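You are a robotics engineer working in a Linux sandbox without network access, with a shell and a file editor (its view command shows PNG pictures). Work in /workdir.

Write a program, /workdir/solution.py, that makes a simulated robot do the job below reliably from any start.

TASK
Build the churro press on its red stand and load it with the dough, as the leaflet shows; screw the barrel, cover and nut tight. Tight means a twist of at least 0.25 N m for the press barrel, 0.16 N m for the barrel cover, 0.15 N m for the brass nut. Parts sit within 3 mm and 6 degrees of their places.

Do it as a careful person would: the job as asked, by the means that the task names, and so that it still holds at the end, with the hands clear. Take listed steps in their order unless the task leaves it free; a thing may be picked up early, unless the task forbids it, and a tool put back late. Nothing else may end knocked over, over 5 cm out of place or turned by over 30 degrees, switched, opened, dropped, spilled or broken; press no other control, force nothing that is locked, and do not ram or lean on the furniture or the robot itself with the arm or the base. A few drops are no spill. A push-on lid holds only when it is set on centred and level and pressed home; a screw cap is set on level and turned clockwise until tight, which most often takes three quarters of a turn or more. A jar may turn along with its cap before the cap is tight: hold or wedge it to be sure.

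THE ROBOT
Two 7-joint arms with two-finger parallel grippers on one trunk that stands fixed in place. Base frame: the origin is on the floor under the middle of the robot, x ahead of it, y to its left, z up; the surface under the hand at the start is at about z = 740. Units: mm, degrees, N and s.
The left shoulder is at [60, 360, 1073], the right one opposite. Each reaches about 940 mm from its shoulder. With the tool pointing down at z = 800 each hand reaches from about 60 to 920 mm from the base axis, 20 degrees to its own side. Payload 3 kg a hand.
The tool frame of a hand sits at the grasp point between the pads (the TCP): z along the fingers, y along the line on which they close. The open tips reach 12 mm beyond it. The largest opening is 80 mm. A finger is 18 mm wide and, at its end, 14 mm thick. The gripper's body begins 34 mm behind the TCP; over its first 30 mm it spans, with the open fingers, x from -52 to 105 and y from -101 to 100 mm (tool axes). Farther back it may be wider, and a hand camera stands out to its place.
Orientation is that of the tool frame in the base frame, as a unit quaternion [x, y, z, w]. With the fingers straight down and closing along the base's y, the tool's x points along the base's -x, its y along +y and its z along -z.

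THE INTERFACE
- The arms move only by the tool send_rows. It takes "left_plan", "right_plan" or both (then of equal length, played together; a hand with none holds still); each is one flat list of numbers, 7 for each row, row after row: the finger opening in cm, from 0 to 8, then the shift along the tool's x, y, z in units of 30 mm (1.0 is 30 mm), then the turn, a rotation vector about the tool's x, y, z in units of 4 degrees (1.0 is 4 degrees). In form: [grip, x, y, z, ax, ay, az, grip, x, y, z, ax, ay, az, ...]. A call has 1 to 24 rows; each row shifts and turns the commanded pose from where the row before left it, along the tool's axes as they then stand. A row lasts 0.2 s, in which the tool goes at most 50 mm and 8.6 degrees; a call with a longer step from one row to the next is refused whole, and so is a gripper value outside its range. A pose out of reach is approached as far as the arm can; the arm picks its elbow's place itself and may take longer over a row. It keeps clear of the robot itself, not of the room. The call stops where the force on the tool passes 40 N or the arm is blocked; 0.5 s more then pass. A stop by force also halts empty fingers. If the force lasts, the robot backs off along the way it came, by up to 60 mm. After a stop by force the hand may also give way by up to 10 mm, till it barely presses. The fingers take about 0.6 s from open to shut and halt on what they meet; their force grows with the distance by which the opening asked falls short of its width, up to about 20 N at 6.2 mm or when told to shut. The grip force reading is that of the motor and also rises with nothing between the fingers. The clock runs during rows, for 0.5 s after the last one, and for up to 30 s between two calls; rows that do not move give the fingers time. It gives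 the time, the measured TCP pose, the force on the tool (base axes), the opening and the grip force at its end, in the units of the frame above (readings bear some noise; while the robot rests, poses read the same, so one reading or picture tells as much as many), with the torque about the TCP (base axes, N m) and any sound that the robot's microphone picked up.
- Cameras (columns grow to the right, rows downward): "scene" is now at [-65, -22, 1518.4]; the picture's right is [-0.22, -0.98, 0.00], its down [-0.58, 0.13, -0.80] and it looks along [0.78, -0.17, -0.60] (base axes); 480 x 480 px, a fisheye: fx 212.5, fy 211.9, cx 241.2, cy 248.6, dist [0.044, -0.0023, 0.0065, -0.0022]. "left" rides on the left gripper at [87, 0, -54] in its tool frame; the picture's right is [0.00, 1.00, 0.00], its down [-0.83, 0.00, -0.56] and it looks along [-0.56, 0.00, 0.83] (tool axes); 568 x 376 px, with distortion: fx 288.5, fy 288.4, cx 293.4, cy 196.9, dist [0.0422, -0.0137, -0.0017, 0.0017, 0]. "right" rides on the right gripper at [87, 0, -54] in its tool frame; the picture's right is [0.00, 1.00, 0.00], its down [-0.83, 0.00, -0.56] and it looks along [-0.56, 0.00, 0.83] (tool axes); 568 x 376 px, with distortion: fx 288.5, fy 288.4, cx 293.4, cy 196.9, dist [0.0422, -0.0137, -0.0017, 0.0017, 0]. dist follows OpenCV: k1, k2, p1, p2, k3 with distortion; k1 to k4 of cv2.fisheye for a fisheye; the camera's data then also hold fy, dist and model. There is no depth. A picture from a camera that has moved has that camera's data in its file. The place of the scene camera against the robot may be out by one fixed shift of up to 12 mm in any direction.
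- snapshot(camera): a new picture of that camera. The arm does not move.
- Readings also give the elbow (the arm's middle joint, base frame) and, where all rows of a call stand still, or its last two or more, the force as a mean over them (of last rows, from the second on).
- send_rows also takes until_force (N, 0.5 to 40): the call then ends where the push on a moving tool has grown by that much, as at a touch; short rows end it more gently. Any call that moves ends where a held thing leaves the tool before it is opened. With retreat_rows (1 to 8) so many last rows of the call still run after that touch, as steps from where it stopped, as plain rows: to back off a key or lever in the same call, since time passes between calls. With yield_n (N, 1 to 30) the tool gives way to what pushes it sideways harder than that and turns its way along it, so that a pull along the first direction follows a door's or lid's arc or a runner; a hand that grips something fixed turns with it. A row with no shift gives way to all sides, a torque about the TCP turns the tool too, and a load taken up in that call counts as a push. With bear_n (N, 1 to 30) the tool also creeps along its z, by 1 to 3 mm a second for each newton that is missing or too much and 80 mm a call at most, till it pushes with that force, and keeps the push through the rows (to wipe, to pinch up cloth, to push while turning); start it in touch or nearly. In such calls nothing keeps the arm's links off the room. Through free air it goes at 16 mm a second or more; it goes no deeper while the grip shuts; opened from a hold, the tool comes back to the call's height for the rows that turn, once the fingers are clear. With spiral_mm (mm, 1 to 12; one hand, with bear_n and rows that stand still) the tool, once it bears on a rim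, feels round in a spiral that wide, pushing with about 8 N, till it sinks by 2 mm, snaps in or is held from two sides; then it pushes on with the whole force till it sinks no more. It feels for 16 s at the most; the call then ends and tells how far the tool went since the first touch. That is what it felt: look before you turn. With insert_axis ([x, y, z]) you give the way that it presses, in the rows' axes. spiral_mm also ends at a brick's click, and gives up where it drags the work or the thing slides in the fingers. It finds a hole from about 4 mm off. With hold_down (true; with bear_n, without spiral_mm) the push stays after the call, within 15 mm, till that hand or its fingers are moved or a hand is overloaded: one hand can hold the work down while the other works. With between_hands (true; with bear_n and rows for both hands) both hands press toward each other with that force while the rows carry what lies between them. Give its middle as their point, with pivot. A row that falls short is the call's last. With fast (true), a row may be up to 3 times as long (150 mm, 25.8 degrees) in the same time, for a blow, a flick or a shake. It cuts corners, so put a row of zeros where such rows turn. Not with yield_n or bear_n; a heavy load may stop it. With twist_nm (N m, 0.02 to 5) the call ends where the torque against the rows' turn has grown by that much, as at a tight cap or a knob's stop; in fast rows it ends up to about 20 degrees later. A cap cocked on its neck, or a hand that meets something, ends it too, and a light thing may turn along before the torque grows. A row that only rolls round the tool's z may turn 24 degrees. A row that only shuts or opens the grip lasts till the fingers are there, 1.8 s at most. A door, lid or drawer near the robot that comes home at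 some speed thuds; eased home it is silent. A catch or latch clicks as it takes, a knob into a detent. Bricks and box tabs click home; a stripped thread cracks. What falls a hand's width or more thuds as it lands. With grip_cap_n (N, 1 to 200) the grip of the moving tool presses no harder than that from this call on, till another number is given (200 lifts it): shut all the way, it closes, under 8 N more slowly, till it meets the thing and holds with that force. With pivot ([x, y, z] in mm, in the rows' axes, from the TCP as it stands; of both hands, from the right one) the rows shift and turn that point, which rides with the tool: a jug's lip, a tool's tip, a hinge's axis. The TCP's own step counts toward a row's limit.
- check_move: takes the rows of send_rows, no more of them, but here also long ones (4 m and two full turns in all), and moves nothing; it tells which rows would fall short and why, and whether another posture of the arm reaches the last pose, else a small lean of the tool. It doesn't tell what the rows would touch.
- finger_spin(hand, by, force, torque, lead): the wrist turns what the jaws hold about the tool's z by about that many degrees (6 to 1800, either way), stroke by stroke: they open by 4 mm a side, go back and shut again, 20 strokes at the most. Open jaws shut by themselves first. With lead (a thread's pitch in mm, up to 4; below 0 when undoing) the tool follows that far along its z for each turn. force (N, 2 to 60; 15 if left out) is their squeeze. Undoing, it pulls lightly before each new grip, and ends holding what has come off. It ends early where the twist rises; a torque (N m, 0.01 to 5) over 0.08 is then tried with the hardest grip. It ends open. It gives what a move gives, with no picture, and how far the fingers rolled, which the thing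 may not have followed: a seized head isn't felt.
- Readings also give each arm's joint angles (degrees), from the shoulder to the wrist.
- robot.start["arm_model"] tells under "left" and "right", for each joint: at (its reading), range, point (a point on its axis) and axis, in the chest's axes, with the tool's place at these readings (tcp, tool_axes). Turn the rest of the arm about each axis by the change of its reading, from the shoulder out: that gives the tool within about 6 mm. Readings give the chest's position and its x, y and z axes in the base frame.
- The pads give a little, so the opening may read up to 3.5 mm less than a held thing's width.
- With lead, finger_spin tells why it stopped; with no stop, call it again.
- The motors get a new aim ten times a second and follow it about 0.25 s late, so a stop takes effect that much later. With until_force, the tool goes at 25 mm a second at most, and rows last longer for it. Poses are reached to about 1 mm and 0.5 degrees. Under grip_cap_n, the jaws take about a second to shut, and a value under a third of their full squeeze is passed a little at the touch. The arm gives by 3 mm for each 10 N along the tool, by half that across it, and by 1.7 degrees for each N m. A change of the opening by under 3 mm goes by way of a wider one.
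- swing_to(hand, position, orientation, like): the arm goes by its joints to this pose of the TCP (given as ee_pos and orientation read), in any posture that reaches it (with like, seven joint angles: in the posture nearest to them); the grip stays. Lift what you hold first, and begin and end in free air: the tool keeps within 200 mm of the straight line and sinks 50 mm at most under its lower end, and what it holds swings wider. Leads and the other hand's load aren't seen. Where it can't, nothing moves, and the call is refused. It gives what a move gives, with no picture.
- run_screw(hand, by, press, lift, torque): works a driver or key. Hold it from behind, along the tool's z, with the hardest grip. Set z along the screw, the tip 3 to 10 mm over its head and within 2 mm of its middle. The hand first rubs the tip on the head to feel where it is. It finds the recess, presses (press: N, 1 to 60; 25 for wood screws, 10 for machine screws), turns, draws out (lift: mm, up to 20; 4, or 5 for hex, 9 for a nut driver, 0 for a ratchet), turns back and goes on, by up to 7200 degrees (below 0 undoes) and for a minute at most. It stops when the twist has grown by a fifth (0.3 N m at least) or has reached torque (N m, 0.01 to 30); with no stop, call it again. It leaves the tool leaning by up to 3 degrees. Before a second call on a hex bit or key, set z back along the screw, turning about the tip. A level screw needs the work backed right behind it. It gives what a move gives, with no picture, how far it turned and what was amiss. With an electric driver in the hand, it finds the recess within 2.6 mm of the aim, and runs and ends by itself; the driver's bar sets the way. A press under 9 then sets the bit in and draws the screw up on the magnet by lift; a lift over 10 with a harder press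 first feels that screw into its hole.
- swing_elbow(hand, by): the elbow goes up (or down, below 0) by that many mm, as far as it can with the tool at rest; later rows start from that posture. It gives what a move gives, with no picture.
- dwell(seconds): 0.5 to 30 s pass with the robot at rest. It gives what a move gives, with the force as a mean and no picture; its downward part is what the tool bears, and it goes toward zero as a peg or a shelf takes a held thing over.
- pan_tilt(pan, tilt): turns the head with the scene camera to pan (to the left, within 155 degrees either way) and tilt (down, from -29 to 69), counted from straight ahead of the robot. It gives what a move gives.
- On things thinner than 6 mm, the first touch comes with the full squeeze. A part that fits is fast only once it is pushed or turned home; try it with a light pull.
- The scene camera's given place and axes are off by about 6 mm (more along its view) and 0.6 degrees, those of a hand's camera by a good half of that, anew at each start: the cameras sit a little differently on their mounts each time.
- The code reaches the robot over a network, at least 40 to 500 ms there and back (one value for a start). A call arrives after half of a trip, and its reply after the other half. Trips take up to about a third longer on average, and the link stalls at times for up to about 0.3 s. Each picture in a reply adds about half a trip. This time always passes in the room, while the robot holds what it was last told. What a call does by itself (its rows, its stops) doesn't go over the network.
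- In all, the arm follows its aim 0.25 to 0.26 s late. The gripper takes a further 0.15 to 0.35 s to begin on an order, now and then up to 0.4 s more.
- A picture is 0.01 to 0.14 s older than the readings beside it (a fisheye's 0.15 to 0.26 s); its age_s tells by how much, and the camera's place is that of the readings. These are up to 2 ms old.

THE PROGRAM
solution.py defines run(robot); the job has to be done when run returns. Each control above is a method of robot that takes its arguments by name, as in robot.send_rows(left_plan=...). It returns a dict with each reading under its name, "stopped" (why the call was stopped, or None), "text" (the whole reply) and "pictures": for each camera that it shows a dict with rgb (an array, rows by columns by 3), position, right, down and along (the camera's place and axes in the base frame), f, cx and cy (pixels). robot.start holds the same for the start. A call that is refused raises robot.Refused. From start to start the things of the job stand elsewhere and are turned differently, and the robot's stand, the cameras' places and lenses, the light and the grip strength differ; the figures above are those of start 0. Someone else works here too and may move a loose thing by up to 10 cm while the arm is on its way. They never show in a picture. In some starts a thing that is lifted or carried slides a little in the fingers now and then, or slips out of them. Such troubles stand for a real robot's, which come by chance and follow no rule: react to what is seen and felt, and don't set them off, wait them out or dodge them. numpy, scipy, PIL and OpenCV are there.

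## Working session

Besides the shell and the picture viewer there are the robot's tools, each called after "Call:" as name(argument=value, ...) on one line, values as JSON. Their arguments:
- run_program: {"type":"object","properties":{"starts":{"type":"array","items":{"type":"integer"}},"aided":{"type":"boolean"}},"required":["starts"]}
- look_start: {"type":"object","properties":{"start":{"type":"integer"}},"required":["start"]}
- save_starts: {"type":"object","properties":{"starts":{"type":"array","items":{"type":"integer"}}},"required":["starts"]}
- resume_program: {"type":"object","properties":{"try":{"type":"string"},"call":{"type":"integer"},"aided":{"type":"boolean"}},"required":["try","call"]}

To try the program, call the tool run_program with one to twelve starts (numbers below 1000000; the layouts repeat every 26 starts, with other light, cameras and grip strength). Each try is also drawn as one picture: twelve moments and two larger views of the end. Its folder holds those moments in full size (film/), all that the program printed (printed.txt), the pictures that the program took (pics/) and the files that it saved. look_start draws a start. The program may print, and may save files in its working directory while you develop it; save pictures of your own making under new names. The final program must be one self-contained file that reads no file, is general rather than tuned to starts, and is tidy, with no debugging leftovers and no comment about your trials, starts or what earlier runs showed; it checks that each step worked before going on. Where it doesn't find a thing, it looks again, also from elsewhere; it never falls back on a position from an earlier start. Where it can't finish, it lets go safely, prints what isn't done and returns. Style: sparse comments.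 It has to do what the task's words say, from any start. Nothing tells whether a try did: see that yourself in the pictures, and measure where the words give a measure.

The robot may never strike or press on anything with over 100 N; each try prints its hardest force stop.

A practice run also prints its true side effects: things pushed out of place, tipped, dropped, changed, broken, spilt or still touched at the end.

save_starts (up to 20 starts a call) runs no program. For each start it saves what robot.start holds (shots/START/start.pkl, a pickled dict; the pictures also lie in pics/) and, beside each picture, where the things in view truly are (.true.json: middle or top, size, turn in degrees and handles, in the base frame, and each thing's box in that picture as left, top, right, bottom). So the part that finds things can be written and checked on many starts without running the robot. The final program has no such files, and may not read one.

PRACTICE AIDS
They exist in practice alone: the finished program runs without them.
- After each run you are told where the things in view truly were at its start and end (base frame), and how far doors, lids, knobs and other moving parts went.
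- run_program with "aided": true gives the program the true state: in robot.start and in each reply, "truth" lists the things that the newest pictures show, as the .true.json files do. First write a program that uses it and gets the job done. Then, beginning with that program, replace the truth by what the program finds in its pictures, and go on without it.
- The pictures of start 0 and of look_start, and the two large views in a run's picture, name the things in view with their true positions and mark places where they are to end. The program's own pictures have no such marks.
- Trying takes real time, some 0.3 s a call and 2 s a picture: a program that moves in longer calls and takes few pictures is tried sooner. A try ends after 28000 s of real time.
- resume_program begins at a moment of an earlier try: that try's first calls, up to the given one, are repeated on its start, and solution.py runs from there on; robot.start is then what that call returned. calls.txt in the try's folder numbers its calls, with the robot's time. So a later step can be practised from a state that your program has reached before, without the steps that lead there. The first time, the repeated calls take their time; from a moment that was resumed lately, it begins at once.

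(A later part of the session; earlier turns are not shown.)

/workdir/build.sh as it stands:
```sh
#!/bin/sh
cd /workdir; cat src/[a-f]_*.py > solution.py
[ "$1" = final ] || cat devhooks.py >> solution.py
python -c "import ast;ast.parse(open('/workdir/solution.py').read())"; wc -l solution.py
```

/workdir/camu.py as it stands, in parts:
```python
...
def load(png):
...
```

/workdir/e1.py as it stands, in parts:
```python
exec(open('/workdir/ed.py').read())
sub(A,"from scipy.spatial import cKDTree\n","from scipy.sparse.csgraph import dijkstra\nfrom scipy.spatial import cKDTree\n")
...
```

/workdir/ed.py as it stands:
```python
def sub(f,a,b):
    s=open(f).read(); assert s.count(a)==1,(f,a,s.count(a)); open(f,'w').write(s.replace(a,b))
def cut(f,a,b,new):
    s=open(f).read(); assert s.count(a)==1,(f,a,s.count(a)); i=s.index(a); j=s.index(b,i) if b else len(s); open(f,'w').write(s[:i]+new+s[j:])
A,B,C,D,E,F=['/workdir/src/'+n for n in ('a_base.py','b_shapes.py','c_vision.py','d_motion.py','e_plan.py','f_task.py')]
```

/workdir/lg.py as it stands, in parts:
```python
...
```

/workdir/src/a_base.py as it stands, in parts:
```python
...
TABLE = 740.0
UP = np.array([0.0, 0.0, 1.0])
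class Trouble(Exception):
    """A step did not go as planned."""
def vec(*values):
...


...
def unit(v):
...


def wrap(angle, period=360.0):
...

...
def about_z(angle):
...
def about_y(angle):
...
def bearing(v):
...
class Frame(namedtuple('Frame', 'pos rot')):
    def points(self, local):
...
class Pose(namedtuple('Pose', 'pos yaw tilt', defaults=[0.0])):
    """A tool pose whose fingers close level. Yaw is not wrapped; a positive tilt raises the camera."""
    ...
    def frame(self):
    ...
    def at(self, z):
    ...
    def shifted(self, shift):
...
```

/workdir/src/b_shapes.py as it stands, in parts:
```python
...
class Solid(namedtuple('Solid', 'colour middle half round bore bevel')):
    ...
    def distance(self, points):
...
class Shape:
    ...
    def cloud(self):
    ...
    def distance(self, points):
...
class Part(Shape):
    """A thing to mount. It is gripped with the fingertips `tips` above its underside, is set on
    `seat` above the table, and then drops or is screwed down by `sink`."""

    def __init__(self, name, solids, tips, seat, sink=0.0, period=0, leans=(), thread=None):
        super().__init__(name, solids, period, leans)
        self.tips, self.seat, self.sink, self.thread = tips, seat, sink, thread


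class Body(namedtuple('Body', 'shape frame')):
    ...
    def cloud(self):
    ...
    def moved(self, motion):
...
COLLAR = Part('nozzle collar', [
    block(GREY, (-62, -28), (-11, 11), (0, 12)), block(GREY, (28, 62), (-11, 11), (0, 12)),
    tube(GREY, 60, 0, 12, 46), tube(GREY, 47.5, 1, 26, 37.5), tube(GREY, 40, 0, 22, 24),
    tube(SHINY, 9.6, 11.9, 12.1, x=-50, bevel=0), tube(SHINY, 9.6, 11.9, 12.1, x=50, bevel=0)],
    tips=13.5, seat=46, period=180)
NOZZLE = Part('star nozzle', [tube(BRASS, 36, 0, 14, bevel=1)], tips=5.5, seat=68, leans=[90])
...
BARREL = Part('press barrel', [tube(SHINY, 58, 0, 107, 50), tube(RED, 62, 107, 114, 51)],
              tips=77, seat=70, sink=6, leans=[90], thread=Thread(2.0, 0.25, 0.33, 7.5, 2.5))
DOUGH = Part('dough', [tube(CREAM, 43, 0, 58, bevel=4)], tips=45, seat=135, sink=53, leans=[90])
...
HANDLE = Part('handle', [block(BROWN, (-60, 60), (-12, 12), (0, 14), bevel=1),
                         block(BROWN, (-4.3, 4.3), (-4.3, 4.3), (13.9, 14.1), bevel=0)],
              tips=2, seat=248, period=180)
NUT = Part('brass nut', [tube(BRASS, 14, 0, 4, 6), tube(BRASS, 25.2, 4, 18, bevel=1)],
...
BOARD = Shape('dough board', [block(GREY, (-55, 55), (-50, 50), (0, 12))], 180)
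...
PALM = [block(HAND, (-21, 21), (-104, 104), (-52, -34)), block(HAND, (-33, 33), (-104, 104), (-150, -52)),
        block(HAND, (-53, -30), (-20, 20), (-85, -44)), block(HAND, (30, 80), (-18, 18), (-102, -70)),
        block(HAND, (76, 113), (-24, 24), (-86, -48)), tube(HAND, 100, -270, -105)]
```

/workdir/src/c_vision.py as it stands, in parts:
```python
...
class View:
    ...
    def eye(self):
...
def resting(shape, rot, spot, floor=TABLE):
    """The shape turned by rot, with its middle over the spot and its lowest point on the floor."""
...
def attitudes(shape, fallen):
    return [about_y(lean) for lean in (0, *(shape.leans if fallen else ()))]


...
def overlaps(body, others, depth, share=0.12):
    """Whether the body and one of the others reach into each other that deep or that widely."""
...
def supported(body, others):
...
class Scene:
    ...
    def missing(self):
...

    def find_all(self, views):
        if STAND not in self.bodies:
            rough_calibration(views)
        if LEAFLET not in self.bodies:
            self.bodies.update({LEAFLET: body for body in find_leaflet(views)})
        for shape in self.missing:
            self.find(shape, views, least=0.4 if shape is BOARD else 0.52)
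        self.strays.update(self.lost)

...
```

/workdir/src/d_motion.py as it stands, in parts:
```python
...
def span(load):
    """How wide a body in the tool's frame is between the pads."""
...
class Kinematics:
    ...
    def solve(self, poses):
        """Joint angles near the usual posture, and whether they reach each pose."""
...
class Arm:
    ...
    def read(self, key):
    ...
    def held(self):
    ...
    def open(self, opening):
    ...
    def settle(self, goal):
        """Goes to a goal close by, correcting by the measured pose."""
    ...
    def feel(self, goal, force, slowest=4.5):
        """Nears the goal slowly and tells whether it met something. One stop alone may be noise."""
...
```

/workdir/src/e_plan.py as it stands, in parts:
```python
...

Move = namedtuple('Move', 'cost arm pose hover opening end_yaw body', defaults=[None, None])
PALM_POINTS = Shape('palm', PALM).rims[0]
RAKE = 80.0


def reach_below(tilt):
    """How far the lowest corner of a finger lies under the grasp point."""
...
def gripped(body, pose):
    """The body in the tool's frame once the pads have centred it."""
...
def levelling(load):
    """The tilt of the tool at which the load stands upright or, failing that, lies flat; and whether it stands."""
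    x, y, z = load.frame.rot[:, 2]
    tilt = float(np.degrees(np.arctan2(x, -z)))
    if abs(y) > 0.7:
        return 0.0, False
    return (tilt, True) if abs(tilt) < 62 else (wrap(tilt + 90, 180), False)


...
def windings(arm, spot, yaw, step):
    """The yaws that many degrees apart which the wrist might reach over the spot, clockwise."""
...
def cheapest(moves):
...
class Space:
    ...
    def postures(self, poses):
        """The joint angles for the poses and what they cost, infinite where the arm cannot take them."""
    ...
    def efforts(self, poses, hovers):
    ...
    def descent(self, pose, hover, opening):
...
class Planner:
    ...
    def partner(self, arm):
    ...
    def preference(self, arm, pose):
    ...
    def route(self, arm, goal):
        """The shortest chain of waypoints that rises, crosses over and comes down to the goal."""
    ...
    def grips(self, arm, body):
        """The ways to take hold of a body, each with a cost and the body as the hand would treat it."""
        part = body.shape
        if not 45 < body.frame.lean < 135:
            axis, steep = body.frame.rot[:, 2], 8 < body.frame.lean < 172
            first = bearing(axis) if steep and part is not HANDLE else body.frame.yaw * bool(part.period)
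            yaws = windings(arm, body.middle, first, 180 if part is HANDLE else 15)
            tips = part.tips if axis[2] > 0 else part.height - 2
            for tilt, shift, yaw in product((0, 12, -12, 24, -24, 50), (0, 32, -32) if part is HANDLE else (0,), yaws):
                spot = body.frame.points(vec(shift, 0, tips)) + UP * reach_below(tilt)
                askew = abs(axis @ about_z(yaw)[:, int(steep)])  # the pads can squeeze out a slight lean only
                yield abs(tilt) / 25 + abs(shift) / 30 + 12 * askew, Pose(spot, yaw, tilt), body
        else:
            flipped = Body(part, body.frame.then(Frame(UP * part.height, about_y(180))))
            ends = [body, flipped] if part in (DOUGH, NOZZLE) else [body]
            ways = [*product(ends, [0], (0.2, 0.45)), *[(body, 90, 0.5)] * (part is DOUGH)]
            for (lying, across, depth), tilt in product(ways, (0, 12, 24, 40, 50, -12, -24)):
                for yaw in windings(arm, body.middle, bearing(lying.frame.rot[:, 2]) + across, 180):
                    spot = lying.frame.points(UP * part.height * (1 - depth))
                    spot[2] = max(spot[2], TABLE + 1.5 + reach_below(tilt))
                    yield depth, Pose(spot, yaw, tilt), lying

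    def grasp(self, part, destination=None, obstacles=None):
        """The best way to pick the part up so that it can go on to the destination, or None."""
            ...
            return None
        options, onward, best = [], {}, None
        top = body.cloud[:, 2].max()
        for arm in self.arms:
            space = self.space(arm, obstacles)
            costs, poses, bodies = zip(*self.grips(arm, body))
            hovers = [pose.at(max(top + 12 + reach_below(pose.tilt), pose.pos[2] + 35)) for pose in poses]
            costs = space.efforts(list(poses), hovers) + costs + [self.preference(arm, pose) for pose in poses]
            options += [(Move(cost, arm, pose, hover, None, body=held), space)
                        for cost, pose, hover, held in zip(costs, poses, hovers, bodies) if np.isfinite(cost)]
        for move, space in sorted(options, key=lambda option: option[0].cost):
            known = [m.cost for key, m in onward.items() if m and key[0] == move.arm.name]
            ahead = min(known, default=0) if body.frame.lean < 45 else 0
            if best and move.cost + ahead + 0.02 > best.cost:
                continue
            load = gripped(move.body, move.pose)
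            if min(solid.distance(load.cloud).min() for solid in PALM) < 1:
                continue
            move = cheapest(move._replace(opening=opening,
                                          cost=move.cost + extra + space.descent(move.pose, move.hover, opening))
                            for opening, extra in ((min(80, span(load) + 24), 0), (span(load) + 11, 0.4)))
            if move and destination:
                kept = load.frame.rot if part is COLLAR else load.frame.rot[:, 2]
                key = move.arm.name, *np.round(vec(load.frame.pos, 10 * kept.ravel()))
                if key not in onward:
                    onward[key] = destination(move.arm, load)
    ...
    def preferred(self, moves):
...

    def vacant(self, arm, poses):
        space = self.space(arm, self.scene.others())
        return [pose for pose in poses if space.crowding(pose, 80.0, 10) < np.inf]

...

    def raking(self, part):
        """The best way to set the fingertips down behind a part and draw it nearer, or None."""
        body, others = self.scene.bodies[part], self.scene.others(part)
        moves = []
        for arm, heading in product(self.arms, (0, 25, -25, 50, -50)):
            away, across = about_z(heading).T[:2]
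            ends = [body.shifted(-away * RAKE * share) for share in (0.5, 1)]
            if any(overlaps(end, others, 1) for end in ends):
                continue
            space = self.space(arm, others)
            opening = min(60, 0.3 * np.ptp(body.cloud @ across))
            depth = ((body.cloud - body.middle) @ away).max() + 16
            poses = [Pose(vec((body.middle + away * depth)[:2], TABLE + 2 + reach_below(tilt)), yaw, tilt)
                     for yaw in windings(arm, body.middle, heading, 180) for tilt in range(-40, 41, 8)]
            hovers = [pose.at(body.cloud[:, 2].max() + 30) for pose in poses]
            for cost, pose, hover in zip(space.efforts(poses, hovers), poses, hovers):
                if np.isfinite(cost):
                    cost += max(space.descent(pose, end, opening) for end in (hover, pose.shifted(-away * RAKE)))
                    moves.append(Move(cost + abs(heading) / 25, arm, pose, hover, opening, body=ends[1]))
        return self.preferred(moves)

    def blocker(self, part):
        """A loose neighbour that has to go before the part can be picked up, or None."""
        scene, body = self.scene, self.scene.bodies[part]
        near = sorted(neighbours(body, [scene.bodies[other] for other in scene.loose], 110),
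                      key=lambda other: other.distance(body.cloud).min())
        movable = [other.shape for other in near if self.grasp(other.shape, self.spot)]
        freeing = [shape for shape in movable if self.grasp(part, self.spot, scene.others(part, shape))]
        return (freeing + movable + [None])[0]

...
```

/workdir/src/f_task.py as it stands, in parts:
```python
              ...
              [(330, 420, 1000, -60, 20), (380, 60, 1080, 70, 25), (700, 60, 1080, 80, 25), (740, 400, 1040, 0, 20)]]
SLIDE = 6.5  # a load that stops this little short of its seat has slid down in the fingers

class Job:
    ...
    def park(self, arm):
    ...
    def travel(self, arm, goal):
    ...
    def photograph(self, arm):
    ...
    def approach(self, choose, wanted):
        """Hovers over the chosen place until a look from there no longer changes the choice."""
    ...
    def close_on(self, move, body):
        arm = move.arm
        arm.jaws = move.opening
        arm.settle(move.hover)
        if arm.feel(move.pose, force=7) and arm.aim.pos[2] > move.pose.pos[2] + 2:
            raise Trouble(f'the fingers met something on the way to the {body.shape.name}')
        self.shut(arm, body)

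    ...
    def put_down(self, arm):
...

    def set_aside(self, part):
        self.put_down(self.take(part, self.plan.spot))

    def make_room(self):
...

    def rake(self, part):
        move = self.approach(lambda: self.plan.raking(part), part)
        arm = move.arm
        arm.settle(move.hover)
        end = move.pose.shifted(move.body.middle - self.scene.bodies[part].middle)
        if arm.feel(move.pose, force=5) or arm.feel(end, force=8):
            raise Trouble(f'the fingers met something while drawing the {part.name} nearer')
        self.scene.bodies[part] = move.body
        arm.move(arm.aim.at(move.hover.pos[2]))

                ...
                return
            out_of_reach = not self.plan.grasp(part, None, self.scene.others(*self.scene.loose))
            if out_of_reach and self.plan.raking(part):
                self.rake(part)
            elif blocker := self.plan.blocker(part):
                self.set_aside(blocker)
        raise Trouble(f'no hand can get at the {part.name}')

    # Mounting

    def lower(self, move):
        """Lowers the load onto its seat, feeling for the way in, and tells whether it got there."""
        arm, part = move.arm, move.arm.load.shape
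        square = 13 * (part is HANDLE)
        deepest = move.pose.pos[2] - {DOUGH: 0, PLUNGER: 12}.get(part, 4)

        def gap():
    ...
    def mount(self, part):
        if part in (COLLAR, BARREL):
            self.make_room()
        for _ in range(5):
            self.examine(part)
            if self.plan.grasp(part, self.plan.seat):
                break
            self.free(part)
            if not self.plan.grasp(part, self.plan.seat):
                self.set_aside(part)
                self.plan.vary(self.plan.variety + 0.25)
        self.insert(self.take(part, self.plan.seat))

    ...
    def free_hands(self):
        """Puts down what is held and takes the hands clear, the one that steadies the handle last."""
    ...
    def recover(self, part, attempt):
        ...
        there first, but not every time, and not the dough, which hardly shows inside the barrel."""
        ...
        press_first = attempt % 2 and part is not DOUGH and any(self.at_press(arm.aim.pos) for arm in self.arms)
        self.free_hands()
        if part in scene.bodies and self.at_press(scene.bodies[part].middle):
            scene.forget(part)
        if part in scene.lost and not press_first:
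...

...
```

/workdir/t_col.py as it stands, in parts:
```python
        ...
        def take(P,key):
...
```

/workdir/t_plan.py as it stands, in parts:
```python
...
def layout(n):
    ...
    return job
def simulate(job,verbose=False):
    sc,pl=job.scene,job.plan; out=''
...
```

```bash
cd /workdir && rm -rf src_051 && cp -r src src_051 && cat > p6.py <<'EOF'
exec(open('/workdir/ed.py').read())
sub(B,'''    `seat` above the table, and then drops or is screwed down by `sink`."""

    def __init__(self, name, solids, tips, seat, sink=0.0, period=0, leans=(), thread=None):
        super().__init__(name, solids, period, leans)
        self.tips, self.seat, self.sink, self.thread = tips, seat, sink, thread
''','''    `seat` above the table, and then drops or is screwed down by `sink`. One with a `heel` is
    gripped by that much of its underside if it lies upside down, and passed to the other hand."""

    def __init__(self, name, solids, tips, seat, sink=0.0, period=0, leans=(), heel=0, thread=None):
        super().__init__(name, solids, period, leans)
        self.tips, self.seat, self.sink, self.heel, self.thread = tips, seat, sink, heel, thread
''')
sub(B,"tips=13.5, seat=46, period=180)","tips=13.5, seat=46, period=180, leans=[180], heel=9)")
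sub(B,"tips=77, seat=70, sink=6, leans=[90], thread","tips=77, seat=70, sink=6, leans=[90, 180], heel=37, thread")
sub(B,"tips=2, seat=248, period=180)","tips=2, seat=248, period=180, leans=[90])")
sub(C,"""    return [about_y(lean) for lean in (0, *(shape.leans if fallen else ()))]
""","""    return [np.eye(3)] + [about_y(lean) @ about_z(90) for lean in shape.leans if fallen]
""")
sub(C,"""    def find_all(self, views):
""","""    def find_all(self, views):
        \"\"\"Looks for what is missing. The more pictures there are to agree, the weaker a match may be.\"\"\"
""")
sub(C,"least=0.4 if shape is BOARD else 0.52)","least=0.4 if shape is BOARD else np.interp(len(views), (8, 24), (0.52, 0.38)))")
sub(E,"""Move = namedtuple('Move', 'cost arm pose hover opening end_yaw body', defaults=[None, None])
""","""Move = namedtuple('Move', 'cost arm pose hover opening end_yaw body shift', defaults=[None] * 4)
""")
sub(E,"""RAKE = 80.0
""","""RAKE = 80.0
MEETING_PLACES = [vec(x, 0, z) for x in (450, 570) for z in (960, 1060)]
""")
sub(E,"""    return (tilt, True) if abs(tilt) < 62 else (wrap(tilt + 90, 180), False)
""","""    if load.shape.heel and abs(tilt) > 150:
        return wrap(tilt, 180), False
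    return (tilt, True) if abs(tilt) < 62 else (wrap(tilt + 90, 180), False)
""")
sub(E,"else part.height - 2\n","else part.heel or part.height - 2\n")
sub(E,"Move(cost, arm, pose, hover, None, body=held)","Move(cost, arm, pose, hover, body=held)")
sub(E,"""            if min(solid.distance(load.cloud).min() for solid in PALM) < 1:
""","""            if span(load) > 72 or min(solid.distance(load.cloud).min() for solid in PALM) < 1:
""")
sub(E,"""    def vacant(self, arm, poses):
""",'''    def offering(self, arm, load):
        """The best way to hold an upturned load out level, for the other hand to take it, or None."""
        poses = [Pose(place, yaw, wrap(levelling(load)[0], 90) + 90)
                 for place in MEETING_PLACES for yaw in arm.side * np.arange(45.0, 136, 15)]
        joints, costs = self.space(arm, self.scene.others(load.shape)).postures(poses)
        facing = [Pose(pose.pos, pose.yaw - 180 * arm.side, 90.0) for pose in poses]
        costs += self.space(self.partner(arm), self.scene.others(load.shape)).postures(facing)[1]
        costs += [self.preference(arm, pose) for pose in poses]
        for i in np.argsort(costs)[:min(4, np.isfinite(costs).sum())]:
            tool = poses[i].frame
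            if self.receiving(self.partner(arm), load.moved(tool), [arm.kin.cloud(joints[i], tool, span(load))]):
                return Move(costs[i], arm, poses[i], poses[i])
        return None

    def receiving(self, arm, body, extra=()):
        """The best way to grip the top of a body that the other hand holds out level, or None."""
        part, axis = body.shape, body.frame.rot[:, 2]
        space, spot = self.space(arm, self.scene.others(part), extra), body.frame.points(UP * (part.tips + 13))
        poses = [Pose(spot, yaw, 90.0) for yaw in windings(arm, spot, bearing(axis), 360)]
        hovers = [pose.shifted(axis * (part.height - part.tips + 30)) for pose in poses]
        return cheapest(Move(cost + space.descent(pose, hover, 80.0), arm, pose, hover, 80.0)
                        for cost, pose, hover in zip(space.efforts(poses, hovers), poses, hovers))

    def vacant(self, arm, poses):
''')
cut(E,"    def raking(self, part):","    def blocker(",'''    def pushes(self, arm, poses, opening, shift, end):
        """The moves that set the fingers down at the poses and shift them, to leave a part as `end`."""
        space = self.space(arm, self.scene.others(end.shape))
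        hovers = [pose.at(self.scene.bodies[end.shape].cloud[:, 2].max() + 30) for pose in poses]
        for cost, pose, hover in zip(space.efforts(poses, hovers), poses, hovers):
            if np.isfinite(cost):
                cost += max(space.descent(pose, goal, opening) for goal in (hover, pose.shifted(shift)))
                yield Move(cost, arm, pose, hover, opening, body=end, shift=shift)

    def raking(self, part):
        """The best way to set the fingertips down behind a part and draw it nearer, or None."""
        body, others = self.scene.bodies[part], self.scene.others(part)
        moves = []
        for arm, heading in product(self.arms, (0, 25, -25, 50, -50)):
            away, across = about_z(heading).T[:2]
            ends = [body.shifted(-away * RAKE * share) for share in (0.5, 1)]
            if any(overlaps(end, others, 1) for end in ends):
                continue
            opening = min(60, 0.3 * np.ptp(body.cloud @ across))
            depth = ((body.cloud - body.middle) @ away).max() + 16
            poses = [Pose(vec((body.middle + away * depth)[:2], TABLE + 2 + reach_below(tilt)), yaw, tilt)
                     for yaw in windings(arm, body.middle, heading, 180) for tilt in range(-40, 41, 8)]
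            moves += [move._replace(cost=move.cost + abs(heading) / 25)
                      for move in self.pushes(arm, poses, opening, -away * RAKE, ends[1])]
        return self.preferred(moves)

    def toppling(self, part):
        """The best way to tip the handle over if it stands on its narrow side, or None."""
        body, others = self.scene.bodies[part], self.scene.others(part)
        if part is not HANDLE or body.frame.lean < 45:
            return None
        moves = []
        for arm, way in product(self.arms, (1, -1)):
            ahead = way * unit(body.frame.rot[:, 2] * [1, 1, 0])
            end = supported(Body(part, Frame(body.middle + 19 * ahead, about_z(body.frame.yaw))), others)
            poses = [Pose(body.middle - 21 * ahead + UP * reach_below(tilt), yaw, tilt)
                     for yaw in windings(arm, body.middle, bearing(ahead), 180) for tilt in (0, 12, -12)]
            moves += [] if overlaps(end, others, 1) else self.pushes(arm, poses, 30.0, 27 * ahead + 12 * UP, end)
        return self.preferred(moves)

''')
sub(F,"""        if arm.feel(move.pose, force=7) and arm.aim.pos[2] > move.pose.pos[2] + 2:
""","""        if arm.feel(move.pose, force=7) and (arm.aim.pos - move.pose.pos) @ unit(move.hover.pos - move.pose.pos) > 2:
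""")
cut(F,"    def rake(self, part):","    # Mounting",'''    def turn_over(self, part):
        """Rights a part that lies upside down by passing it from one hand to the other."""
        giver = self.take(part, self.plan.offering)
        offer = self.approach(lambda: self.plan.offering(giver, giver.load), None)
        taker, giver.busy = self.plan.partner(giver), True
        move = self.plan.receiving(taker, giver.held)
        if not move:
            raise Trouble(f'the other hand cannot take the {part.name} over')
        taker.jaws = move.opening
        self.travel(taker, move.hover)
        self.close_on(move, giver.held)
        taker.load, taker.busy = gripped(giver.held, taker.pose), True
        giver.load, giver.busy = None, False
        giver.open(80)
        giver.move(offer.pose.shifted(move.pose.pos - move.hover.pos))
        self.free_hands()

    def push(self, part, way):
        move = self.approach(lambda: way(part), part)
        arm = move.arm
        arm.settle(move.hover)
        if arm.feel(move.pose, force=5) or arm.feel(move.pose.shifted(move.shift), force=8):
            raise Trouble(f'the fingers met something while pushing the {part.name}')
        self.scene.bodies[part] = move.body
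        arm.move(arm.aim.at(move.hover.pos[2]))

    def free(self, part):
        for _ in range(5):
            if self.plan.grasp(part, self.plan.spot):
                return
            out_of_reach = not self.plan.grasp(part, None, self.scene.others(*self.scene.loose))
            if self.plan.toppling(part):
                self.push(part, self.plan.toppling)
            elif out_of_reach and self.plan.raking(part):
                self.push(part, self.plan.raking)
            elif blocker := self.plan.blocker(part):
                self.set_aside(blocker)
        raise Trouble(f'no hand can get at the {part.name}')

''')
sub(F,"""            if not self.plan.grasp(part, self.plan.seat):
                self.set_aside(part)
""","""            if part.heel and self.scene.bodies[part].frame.lean > 135 and self.plan.grasp(part, self.plan.offering):
                self.turn_over(part)
            elif not self.plan.grasp(part, self.plan.seat):
                self.set_aside(part)
""")
sub(F,"""        self.free_hands()
        if part in scene.bodies and self.at_press""","""        self.free_hands()
        scene.strays.add(part)
        if part in scene.bodies and self.at_press""")
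EOF
python p6.py && awk 'length>120 {print FILENAME": "FNR": "length}' src/*.py; export OMP_NUM_THREADS=1 OPENBLAS_NUM_THREADS=1; sed -n 60,100p t_plan.py; cat > t_flip.py <<'EOF'
src=open('/workdir/t_plan.py').read(); exec(src[:src.index('def simulate')])
def fm(m): return m and '%s %s y%.0f t%.0f c%.1f'%(m.arm.name,m.pose.pos,m.pose.yaw,m.pose.tilt,m.cost)
for n in range(0,26,3):
  for part in COLLAR,BARREL:
    job=layout(n); sc,pl=job.scene,job.plan
    b=sc.bodies[part]; sc.bodies[part]=resting(part,about_z(b.frame.yaw)@about_y(180),b.middle)
    t=time.time(); s=pl.grasp(part,pl.spot); m=pl.grasp(part,pl.offering)
    out='%d %s spot:%s grasp:%s'%(n,part.name,fm(s),fm(m))
    if m:
        a=m.arm; a.aim=m.hover; a.load=gripped(m.body,m.pose); o=pl.offering(a,a.load); out+=' offer:'+fm(o)
        try:
            out+=' route %d'%len(pl.route(a,o.pose))
            t2=pl.partner(a); j=a.kin.solve([o.pose])[0][0]; a.rest_cloud=a.kin.cloud(j,o.pose.frame,60); sc.bodies[part]=a.load.moved(o.pose.frame)
            r=pl.receiving(t2,sc.bodies[part]); out+=' recv:'+fm(r)+' route %d'%len(pl.route(t2,r.hover))+' %s %s'%(j.round(),t2.kin.solve([r.pose])[0][0].round())
        except Trouble as e: out+=str(e)
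    print(out,'%.1fs'%(time.time()-t))
  job=layout(n); sc,pl=job.scene,job.plan; b=sc.bodies[HANDLE]
  sc.bodies[HANDLE]=resting(HANDLE,about_z(b.frame.yaw)@attitudes(HANDLE,True)[1],b.middle)
  print('   handle',fm(pl.grasp(HANDLE,pl.spot)),fm(pl.toppling(HANDLE)))
EOF
python t_flip.py
```

```text
        out+=' %s:%s%s%s'%(p.name.split()[-1][:3],m.arm.name[0],'/t%d'%m.pose.tilt if m.pose.tilt else '','(%.1f)'%m.cost if m.cost>2.5 else '')
        if p.thread:
            s=pl.screwing(p); out+='~%s%d'%(s.arm.name[0],s.pose.yaw-s.end_yaw) if s else '~NONE'
    h=pl.steadying(sc.bodies[STAND].frame.yaw+np.arange(0,180,15)); out+=' help %s'%(h and '%s %d t%d c%.1f'%(h.arm.name[0],h.pose.yaw-h.arm.kin.heading(h.pose.pos),h.pose.tilt,h.cost))
    if h: go(h.arm,h.hover)
    return out
if __name__=='__main__':
    for n in map(int,sys.argv[1:]):
        t0=time.time()
        try: out=simulate(layout(n))
        except Trouble as e: out='TROUBLE %s'%e
        print(n,out,'%.0fs'%(time.time()-t0),flush=True)
0 nozzle collar spot:right [ 586. -191.  769.] y39 t0 c5.0 grasp:right [ 586. -191.  769.] y39 t0 c0.6 offer:right [570.   0. 960.] y-90 t90 c0.6 route 1 recv:left [570.   29.5 960. ] y90 t90 c0.4 route 1 [  0.  28.  20. 121. 100.  73.  29.] [ -2.  27.  18. 123.  98.  76.  29.] 3.3s
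0 press barrel spot:left [581. 455. 829.] y0 t0 c5.0 grasp:left [581. 455. 829.] y0 t0 c0.5 offer:left [570.   0. 960.] y90 t90 c0.5 route 1 recv:right [570. -65. 960.] y-90 t90 c0.2 route 1 [  0.  28.  20. 121. 100.  73.  29.] [ -5.  26.  17. 124.  95.  79.  29.] 0.5s
   handle None right [ 645.4 -422.5  764. ] y-21 t0 c0.0
3 nozzle collar spot:left [562.  78. 769.] y-3 t0 c5.0 grasp:left [562.  78. 769.] y-3 t0 c0.6 offer:left [570.   0. 960.] y90 t90 c0.6 route 1 recv:right [570.  -29.5 960. ] y-90 t90 c0.4 route 1 [  0.  28.  20. 121. 100.  73.  29.] [ -2.  27.  18. 123.  98.  76.  29.] 4.1s
3 press barrel spot:left [767.  50. 829.] y0 t0 c5.0 grasp:left [767.  50. 829.] y0 t0 c0.5 offer:left [570.   0. 960.] y90 t90 c0.5 route 1 recv:right [570. -65. 960.] y-90 t90 c0.2 route 1 [  0.  28.  20. 121. 100.  73.  29.] [ -5.  26.  17. 124.  95.  79.  29.] 0.8s
   handle None right [ 467.  -353.2  765.7] y31 t12 c0.0
6 nozzle collar spot:right [476. 244. 769.] y-6 t0 c5.0 grasp:right [476. 244. 769.] y-6 t0 c0.6 offer:right [570.   0. 960.] y-90 t90 c0.5 route 1 recv:left [570.   29.5 960. ] y90 t90 c0.4 route 1 [ -0.  28.  20. 121. 100.  73.  29.] [ -2.  27.  18. 123.  98.  76.  29.] 3.2s
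6 press barrel spot:left [825. 376. 829.] y0 t0 c5.0 grasp:left [825. 376. 829.] y0 t0 c0.5 offer:left [570.   0. 960.] y90 t90 c0.5 route 1 recv:right [570. -65. 960.] y-90 t90 c0.2 route 1 [ -0.  28.  20. 121. 100.  73.  29.] [ -5.  26.  17. 124.  95.  79.  30.] 0.6s
   handle None right [ 600.4 -233.9  765.7] y14 t12 c0.0
9 nozzle collar spot:right [558. 194. 769.] y35 t0 c5.0 grasp:left [558. 194. 769.] y35 t0 c0.6 offer:left [570.   0. 960.] y90 t90 c0.5 route 1 recv:right [570.  -29.5 960. ] y-90 t90 c0.4 route 1 [ -0.  28.  20. 121. 100.  73.  29.] [ -2.  27.  18. 123.  98.  76.  29.] 2.7s
9 press barrel spot:left [697. 176. 829.] y0 t0 c5.1 grasp:left [697. 176. 829.] y0 t0 c0.5 offer:left [570.   0. 960.] y90 t90 c0.5 route 1 recv:right [570. -65. 960.] y-90 t90 c0.2 route 1 [ -0.  28.  20. 121. 100.  73.  29.] [ -5.  26.  17. 124.  95.  79.  30.] 0.6s
   handle None right [ 706.8 -301.1  765.7] y-84 t12 c0.0
12 nozzle collar spot:left [711. 193. 769.] y-6 t0 c5.0 grasp:left [711. 193. 769.] y-6 t0 c0.6 offer:left [570.   0. 960.] y90 t90 c0.6 route 1 recv:right [570.  -29.5 960. ] y-90 t90 c0.4 route 1 [  0.  28.  20. 121. 100.  73.  29.] [ -2.  27.  18. 123.  98.  76.  29.] 2.4s
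12 press barrel spot:left [617. 319. 829.] y0 t0 c5.0 grasp:left [617. 319. 829.] y0 t0 c0.5 offer:left [570.   0. 960.] y90 t90 c0.5 route 1 recv:right [570. -65. 960.] y-90 t90 c0.2 route 1 [  0.  28.  20. 121. 100.  73.  29.] [ -5.  26.  17. 124.  95.  79.  29.] 0.5s
   handle None right [ 798.2 -156.   764. ] y-59 t0 c0.1
15 nozzle collar spot:right [481. 145. 769.] y6 t0 c5.0 grasp:left [481. 145. 769.] y6 t0 c0.6 offer:left [570.   0. 960.] y90 t90 c0.5 route 1 recv:right [570.  -29.5 960. ] y-90 t90 c0.4 route 1 [  0.  28.  20. 121. 100.  73.  29.] [ -2.  27.  18. 123.  98.  76.  29.] 3.5s
15 press barrel spot:left [738. 241. 829.] y0 t0 c5.1 grasp:left [738. 241. 829.] y0 t0 c0.5 offer:left [570.   0. 960.] y90 t90 c0.5 route 1 recv:right [570. -65. 960.] y-90 t90 c0.2 route 1 [  0.  28.  20. 121. 100.  73.  29.] [ -5.  26.  17. 124.  95.  79.  29.] 0.6s
   handle None right [ 594.5 -234.   765.7] y-72 t12 c0.0
18 nozzle collar spot:right [439. 185. 769.] y71 t0 c5.0 grasp:right [439. 185. 769.] y71 t0 c0.6 offer:right [570.   0. 960.] y-90 t90 c0.6 route 1 recv:left [570.   29.5 960. ] y90 t90 c0.4 route 1 [ -0.  28.  20. 121. 100.  73.  29.] [ -2.  27.  18. 123.  98.  76.  29.] 3.6s
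18 press barrel spot:right [408. 312. 829.] y0 t0 c5.0 grasp:right [408. 312. 829.] y0 t0 c0.6 offer:right [570.   0. 960.] y-90 t90 c0.5 route 1 recv:left [570.  65. 960.] y90 t90 c0.2 route 1 [ -0.  28.  20. 121. 100.  73.  29.] [ -5.  26.  17. 124.  95.  79.  29.] 0.8s
   handle None left [ 413.1 -250.2  765.7] y6 t12 c0.0
21 nozzle collar spot:left [556. 141. 769.] y0 t0 c5.0 grasp:left [556. 141. 769.] y0 t0 c0.5 offer:left [570.   0. 960.] y90 t90 c0.5 route 1 recv:right [570.  -29.5 960. ] y-90 t90 c0.4 route 1 [  0.  28.  20. 121. 100.  73.  29.] [ -2.  27.  18. 123.  98.  76.  29.] 2.8s
21 press barrel spot:left [679. 171. 829.] y0 t0 c5.0 grasp:left [679. 171. 829.] y0 t0 c0.5 offer:left [570.   0. 960.] y90 t90 c0.5 route 1 recv:right [570. -65. 960.] y-90 t90 c0.2 route 1 [  0.  28.  20. 121. 100.  73.  29.] [ -5.  26.  17. 124.  95.  79.  29.] 0.7s
   handle None right [ 704.1 -130.5  765.7] y-68 t12 c0.0
24 nozzle collar spot:left [604. 267. 769.] y21 t0 c5.4 grasp:left [604. 267. 769.] y21 t0 c0.6 offer:left [570.   0. 960.] y90 t90 c0.5 route 1 recv:right [570.  -29.5 960. ] y-90 t90 c0.4 route 1 [ -0.  28.  20. 121. 100.  73.  29.] [ -2.  27.  18. 123.  98.  76.  29.] 2.3s
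24 press barrel spot:left [695. 473. 829.] y0 t0 c5.0 grasp:left [695. 473. 829.] y0 t0 c0.5 offer:left [570.   0. 960.] y90 t90 c0.5 route 1 recv:right [570. -65. 960.] y-90 t90 c0.2 route 1 [ -0.  28.  20. 121. 100.  73.  29.] [ -5.  26.  17. 124.  95.  79.  29.] 0.5s
   handle None right [ 682.1 -319.8  764. ] y-58 t0 c0.0
```

```bash
cd /workdir && cat > p7.py <<'EOF'
exec(open('/workdir/ed.py').read())
cut(E,"    def offering(","    def vacant(","")
sub(E,"MEETING_PLACES = [vec(x, 0, z) for x in (450, 570) for z in (960, 1060)]\n","")
sub(E,"abs(tilt) > 150:","abs(tilt) > 118:")
sub(F,"SLIDE = 6.5","MEETING_PLACE = vec(560, 0, 1000)\nSLIDE = 6.5")
cut(F,"    def turn_over(","    def push(","")
sub(F,"""    def set_aside(self, part):
        self.put_down(self.take(part, self.plan.spot))
""",'''    def hand_over(self, giver):
        """Rights a load that is upside down by passing it to the other hand, which is returned."""
        offer = Pose(MEETING_PLACE, 90.0 * giver.side, levelling(giver.load)[0] + 90)
        self.travel(giver, offer)
        self.photograph(giver)
        taker, body, giver.busy = self.plan.partner(giver), giver.held, True
        grip = Pose(body.frame.points(UP * (body.shape.tips + 13)), -offer.yaw, 90.0)
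        back = body.frame.rot[:, 2] * (body.shape.height - body.shape.tips + 30)
        taker.jaws = 80.0
        self.travel(taker, grip.shifted(back))
        self.close_on(Move(0, taker, grip, grip.shifted(back), taker.jaws), body)
        taker.load, taker.busy = gripped(body, taker.pose), True
        giver.load, giver.busy = None, False
        giver.open(80)
        giver.move(offer.shifted(-back))
        self.park(giver)
        return taker

    def set_aside(self, part):
        arm = self.take(part, self.plan.spot)
        self.put_down(self.hand_over(arm) if part.heel and arm.held.frame.lean > 135 else arm)
''')
sub(F,"""            if part.heel and self.scene.bodies[part].frame.lean > 135 and self.plan.grasp(part, self.plan.offering):
                self.turn_over(part)
            elif not""","""            if not""")
EOF
python p7.py && awk 'length>120 {print FILENAME": "FNR": "length}' src/*.py; ./build.sh
```

```text
2211 solution.py
```

Call:
run_program(starts=[215,218], aided=true)

```text
start 215: the program ran to its end; ended at 1020 s after 581 calls; force stops 0; side effects: none; picture: runs/052_start215/film.png
truly, at the start (base frame, mm): press stand middle [588.0, 21.0, 772.0], turned 53.0 degrees; nozzle collar middle [768.0, 2.0, 753.0], turned -112.0 degrees; star nozzle middle [756.0, 320.0, 747.0], turned 170.0 degrees; sealing ring middle [437.0, 198.0, 743.0], turned -9.0 degrees; dough roll middle [513.0, 276.0, 769.0], turned -71.0 degrees; press plunger middle [768.0, -203.0, 808.0], turned 179.0 degrees; wooden handle middle [474.0, -384.0, 747.0], turned 126.0 degrees; press barrel middle [537.0, 369.0, 797.0], turned -77.0 degrees; barrel cover middle [596.0, -309.0, 752.0], turned -109.0 degrees; brass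 nut middle [563.0, -192.0, 750.0], turned 41.0 degrees; dough board middle [710.0, 220.0, 746.0], turned -90.0 degrees; churro press leaflet middle [973.0, -208.0, 873.0], turned -91.0 degrees
truly, at the end (base frame, mm): press stand middle [587.0, 22.0, 772.0], turned 53.0 degrees; nozzle collar middle [587.0, 23.0, 799.0], turned -127.0 degrees; sealing ring middle [586.0, 23.0, 801.0], turned -15.0 degrees; wooden handle middle [586.0, 23.0, 995.0], turned -129.0 degrees; press barrel middle [587.0, 23.0, 861.0], turned -42.0 degrees; barrel cover middle [587.0, 23.0, 921.0], turned 70.0 degrees; brass nut middle [586.0, 23.0, 1011.0], turned 120.0 degrees
press barrel: tight at 0.47 N m
barrel cover: tight at 0.62 N m
brass nut: tight at 0.20 N m
The press is built, loaded and screwed tight.
t=1020 calls=581 cpu=37

start 218: the program ran to its end; ended at 1081 s after 528 calls; force stops 0; side effects: none; picture: runs/052_start218/film.png
truly, at the start (base frame, mm): press stand middle [746.0, -28.0, 772.0], turned 38.0 degrees; nozzle collar middle [555.0, 168.0, 753.0], turned -90.0 degrees; star nozzle middle [478.0, 80.0, 747.0], turned 52.0 degrees; sealing ring middle [664.0, 389.0, 743.0], turned 3.0 degrees; dough roll middle [473.0, 253.0, 769.0], turned -94.0 degrees; press plunger middle [489.0, -76.0, 808.0], turned 69.0 degrees; wooden handle middle [611.0, -343.0, 747.0], turned -77.0 degrees; press barrel middle [646.0, 130.0, 797.0], turned 100.0 degrees; barrel cover middle [598.0, 44.0, 752.0], turned 92.0 degrees; brass nut middle [704.0, -171.0, 750.0], turned 102.0 degrees; dough board middle [660.0, 270.0, 746.0], turned -90.0 degrees
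truly, at the end (base frame, mm): press stand middle [746.0, -28.0, 772.0], turned 38.0 degrees; nozzle collar middle [745.0, -28.0, 799.0], turned 37.0 degrees; sealing ring middle [746.0, -29.0, 801.0], turned -3.0 degrees; dough roll middle [745.0, -28.0, 851.0], turned -100.0 degrees; press plunger middle [746.0, -29.0, 948.0], turned -50.0 degrees; wooden handle middle [746.0, -29.0, 995.0], turned -143.0 degrees; press barrel middle [745.0, -28.0, 861.0], turned -61.0 degrees; barrel cover middle [745.0, -28.0, 921.0], turned 129.0 degrees
press barrel: the press barrel has shifted in the fingers
press barrel: tight at 0.42 N m
barrel cover: tight at 0.51 N m
brass nut: tight at 0.19 N m
brass nut: tight at 0.18 N m
The press is built, loaded and screwed tight.
t=1080 calls=528 cpu=43
```

```bash
cd /workdir && grep -n '> screw\|< screw\|> tighten_nut\|> turn_handle' runs/052_start215/log.txt | tail; n=$(grep -n '> screw' runs/052_start215/log.txt | tail -1 | cut -d: -f1); python lg.py 052_start215 $((n-75)) $((n+75)) '' 130 | sed -e 's/F\[[^]]*\]//' -e 's/(\[[^]]*\]//' | cut -c1-70 | paste - - | column -t -s$'\t'
```

```text
591:  < screw [left True]
702: > tighten_nut
703:  > screw brass nut 1.89e+03
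777:  < screw [left False]
778:  > turn_handle -127 6
805:  > screw brass nut 2.49e+03 least=20
933:  < screw [right True]
934:  > screw brass nut 90 least=20
1061:  < screw [right False]
1073:> turn_handle 52.8 2.5bash: column: command not found
```

Call:
resume_program(try="051_start215", call=74, aided=true)

```text
start 215: the program ran to its end; ended at 1267 s after 599 calls; force stops 0; side effects: none; picture: runs/053_start215/film.png
truly, at the start (base frame, mm): press stand middle [588.0, 21.0, 772.0], turned 53.0 degrees; nozzle collar middle [768.0, 2.0, 753.0], turned -112.0 degrees; star nozzle middle [756.0, 320.0, 747.0], turned 170.0 degrees; sealing ring middle [437.0, 198.0, 743.0], turned -9.0 degrees; dough roll middle [513.0, 276.0, 769.0], turned -71.0 degrees; press plunger middle [768.0, -203.0, 808.0], turned 179.0 degrees; wooden handle middle [474.0, -384.0, 747.0], turned 126.0 degrees; press barrel middle [537.0, 369.0, 797.0], turned -77.0 degrees; barrel cover middle [596.0, -309.0, 752.0], turned -109.0 degrees; brass nut middle [563.0, -192.0, 750.0], turned 41.0 degrees; dough board middle [710.0, 220.0, 746.0], turned -90.0 degrees; churro press leaflet middle [973.0, -208.0, 873.0], turned -91.0 degrees
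truly, at the end (base frame, mm): press stand middle [589.0, 21.0, 772.0], turned 53.0 degrees; nozzle collar middle [589.0, 22.0, 799.0], turned -128.0 degrees; sealing ring middle [589.0, 22.0, 801.0], turned -15.0 degrees; wooden handle middle [589.0, 22.0, 995.0], turned -128.0 degrees; press barrel middle [589.0, 22.0, 861.0], turned -74.0 degrees; barrel cover middle [589.0, 22.0, 921.0], turned 68.0 degrees; brass nut middle [589.0, 22.0, 1011.0], turned 178.0 degrees
press barrel: tight at 0.44 N m
plunger: the plunger slipped out of the fingers
plunger: the plunger slipped out of the fingers
barrel cover: tight at 0.62 N m
brass nut: tight at 0.19 N m
The press is built, loaded and screwed tight.
t=1267 calls=599 cpu=52
```

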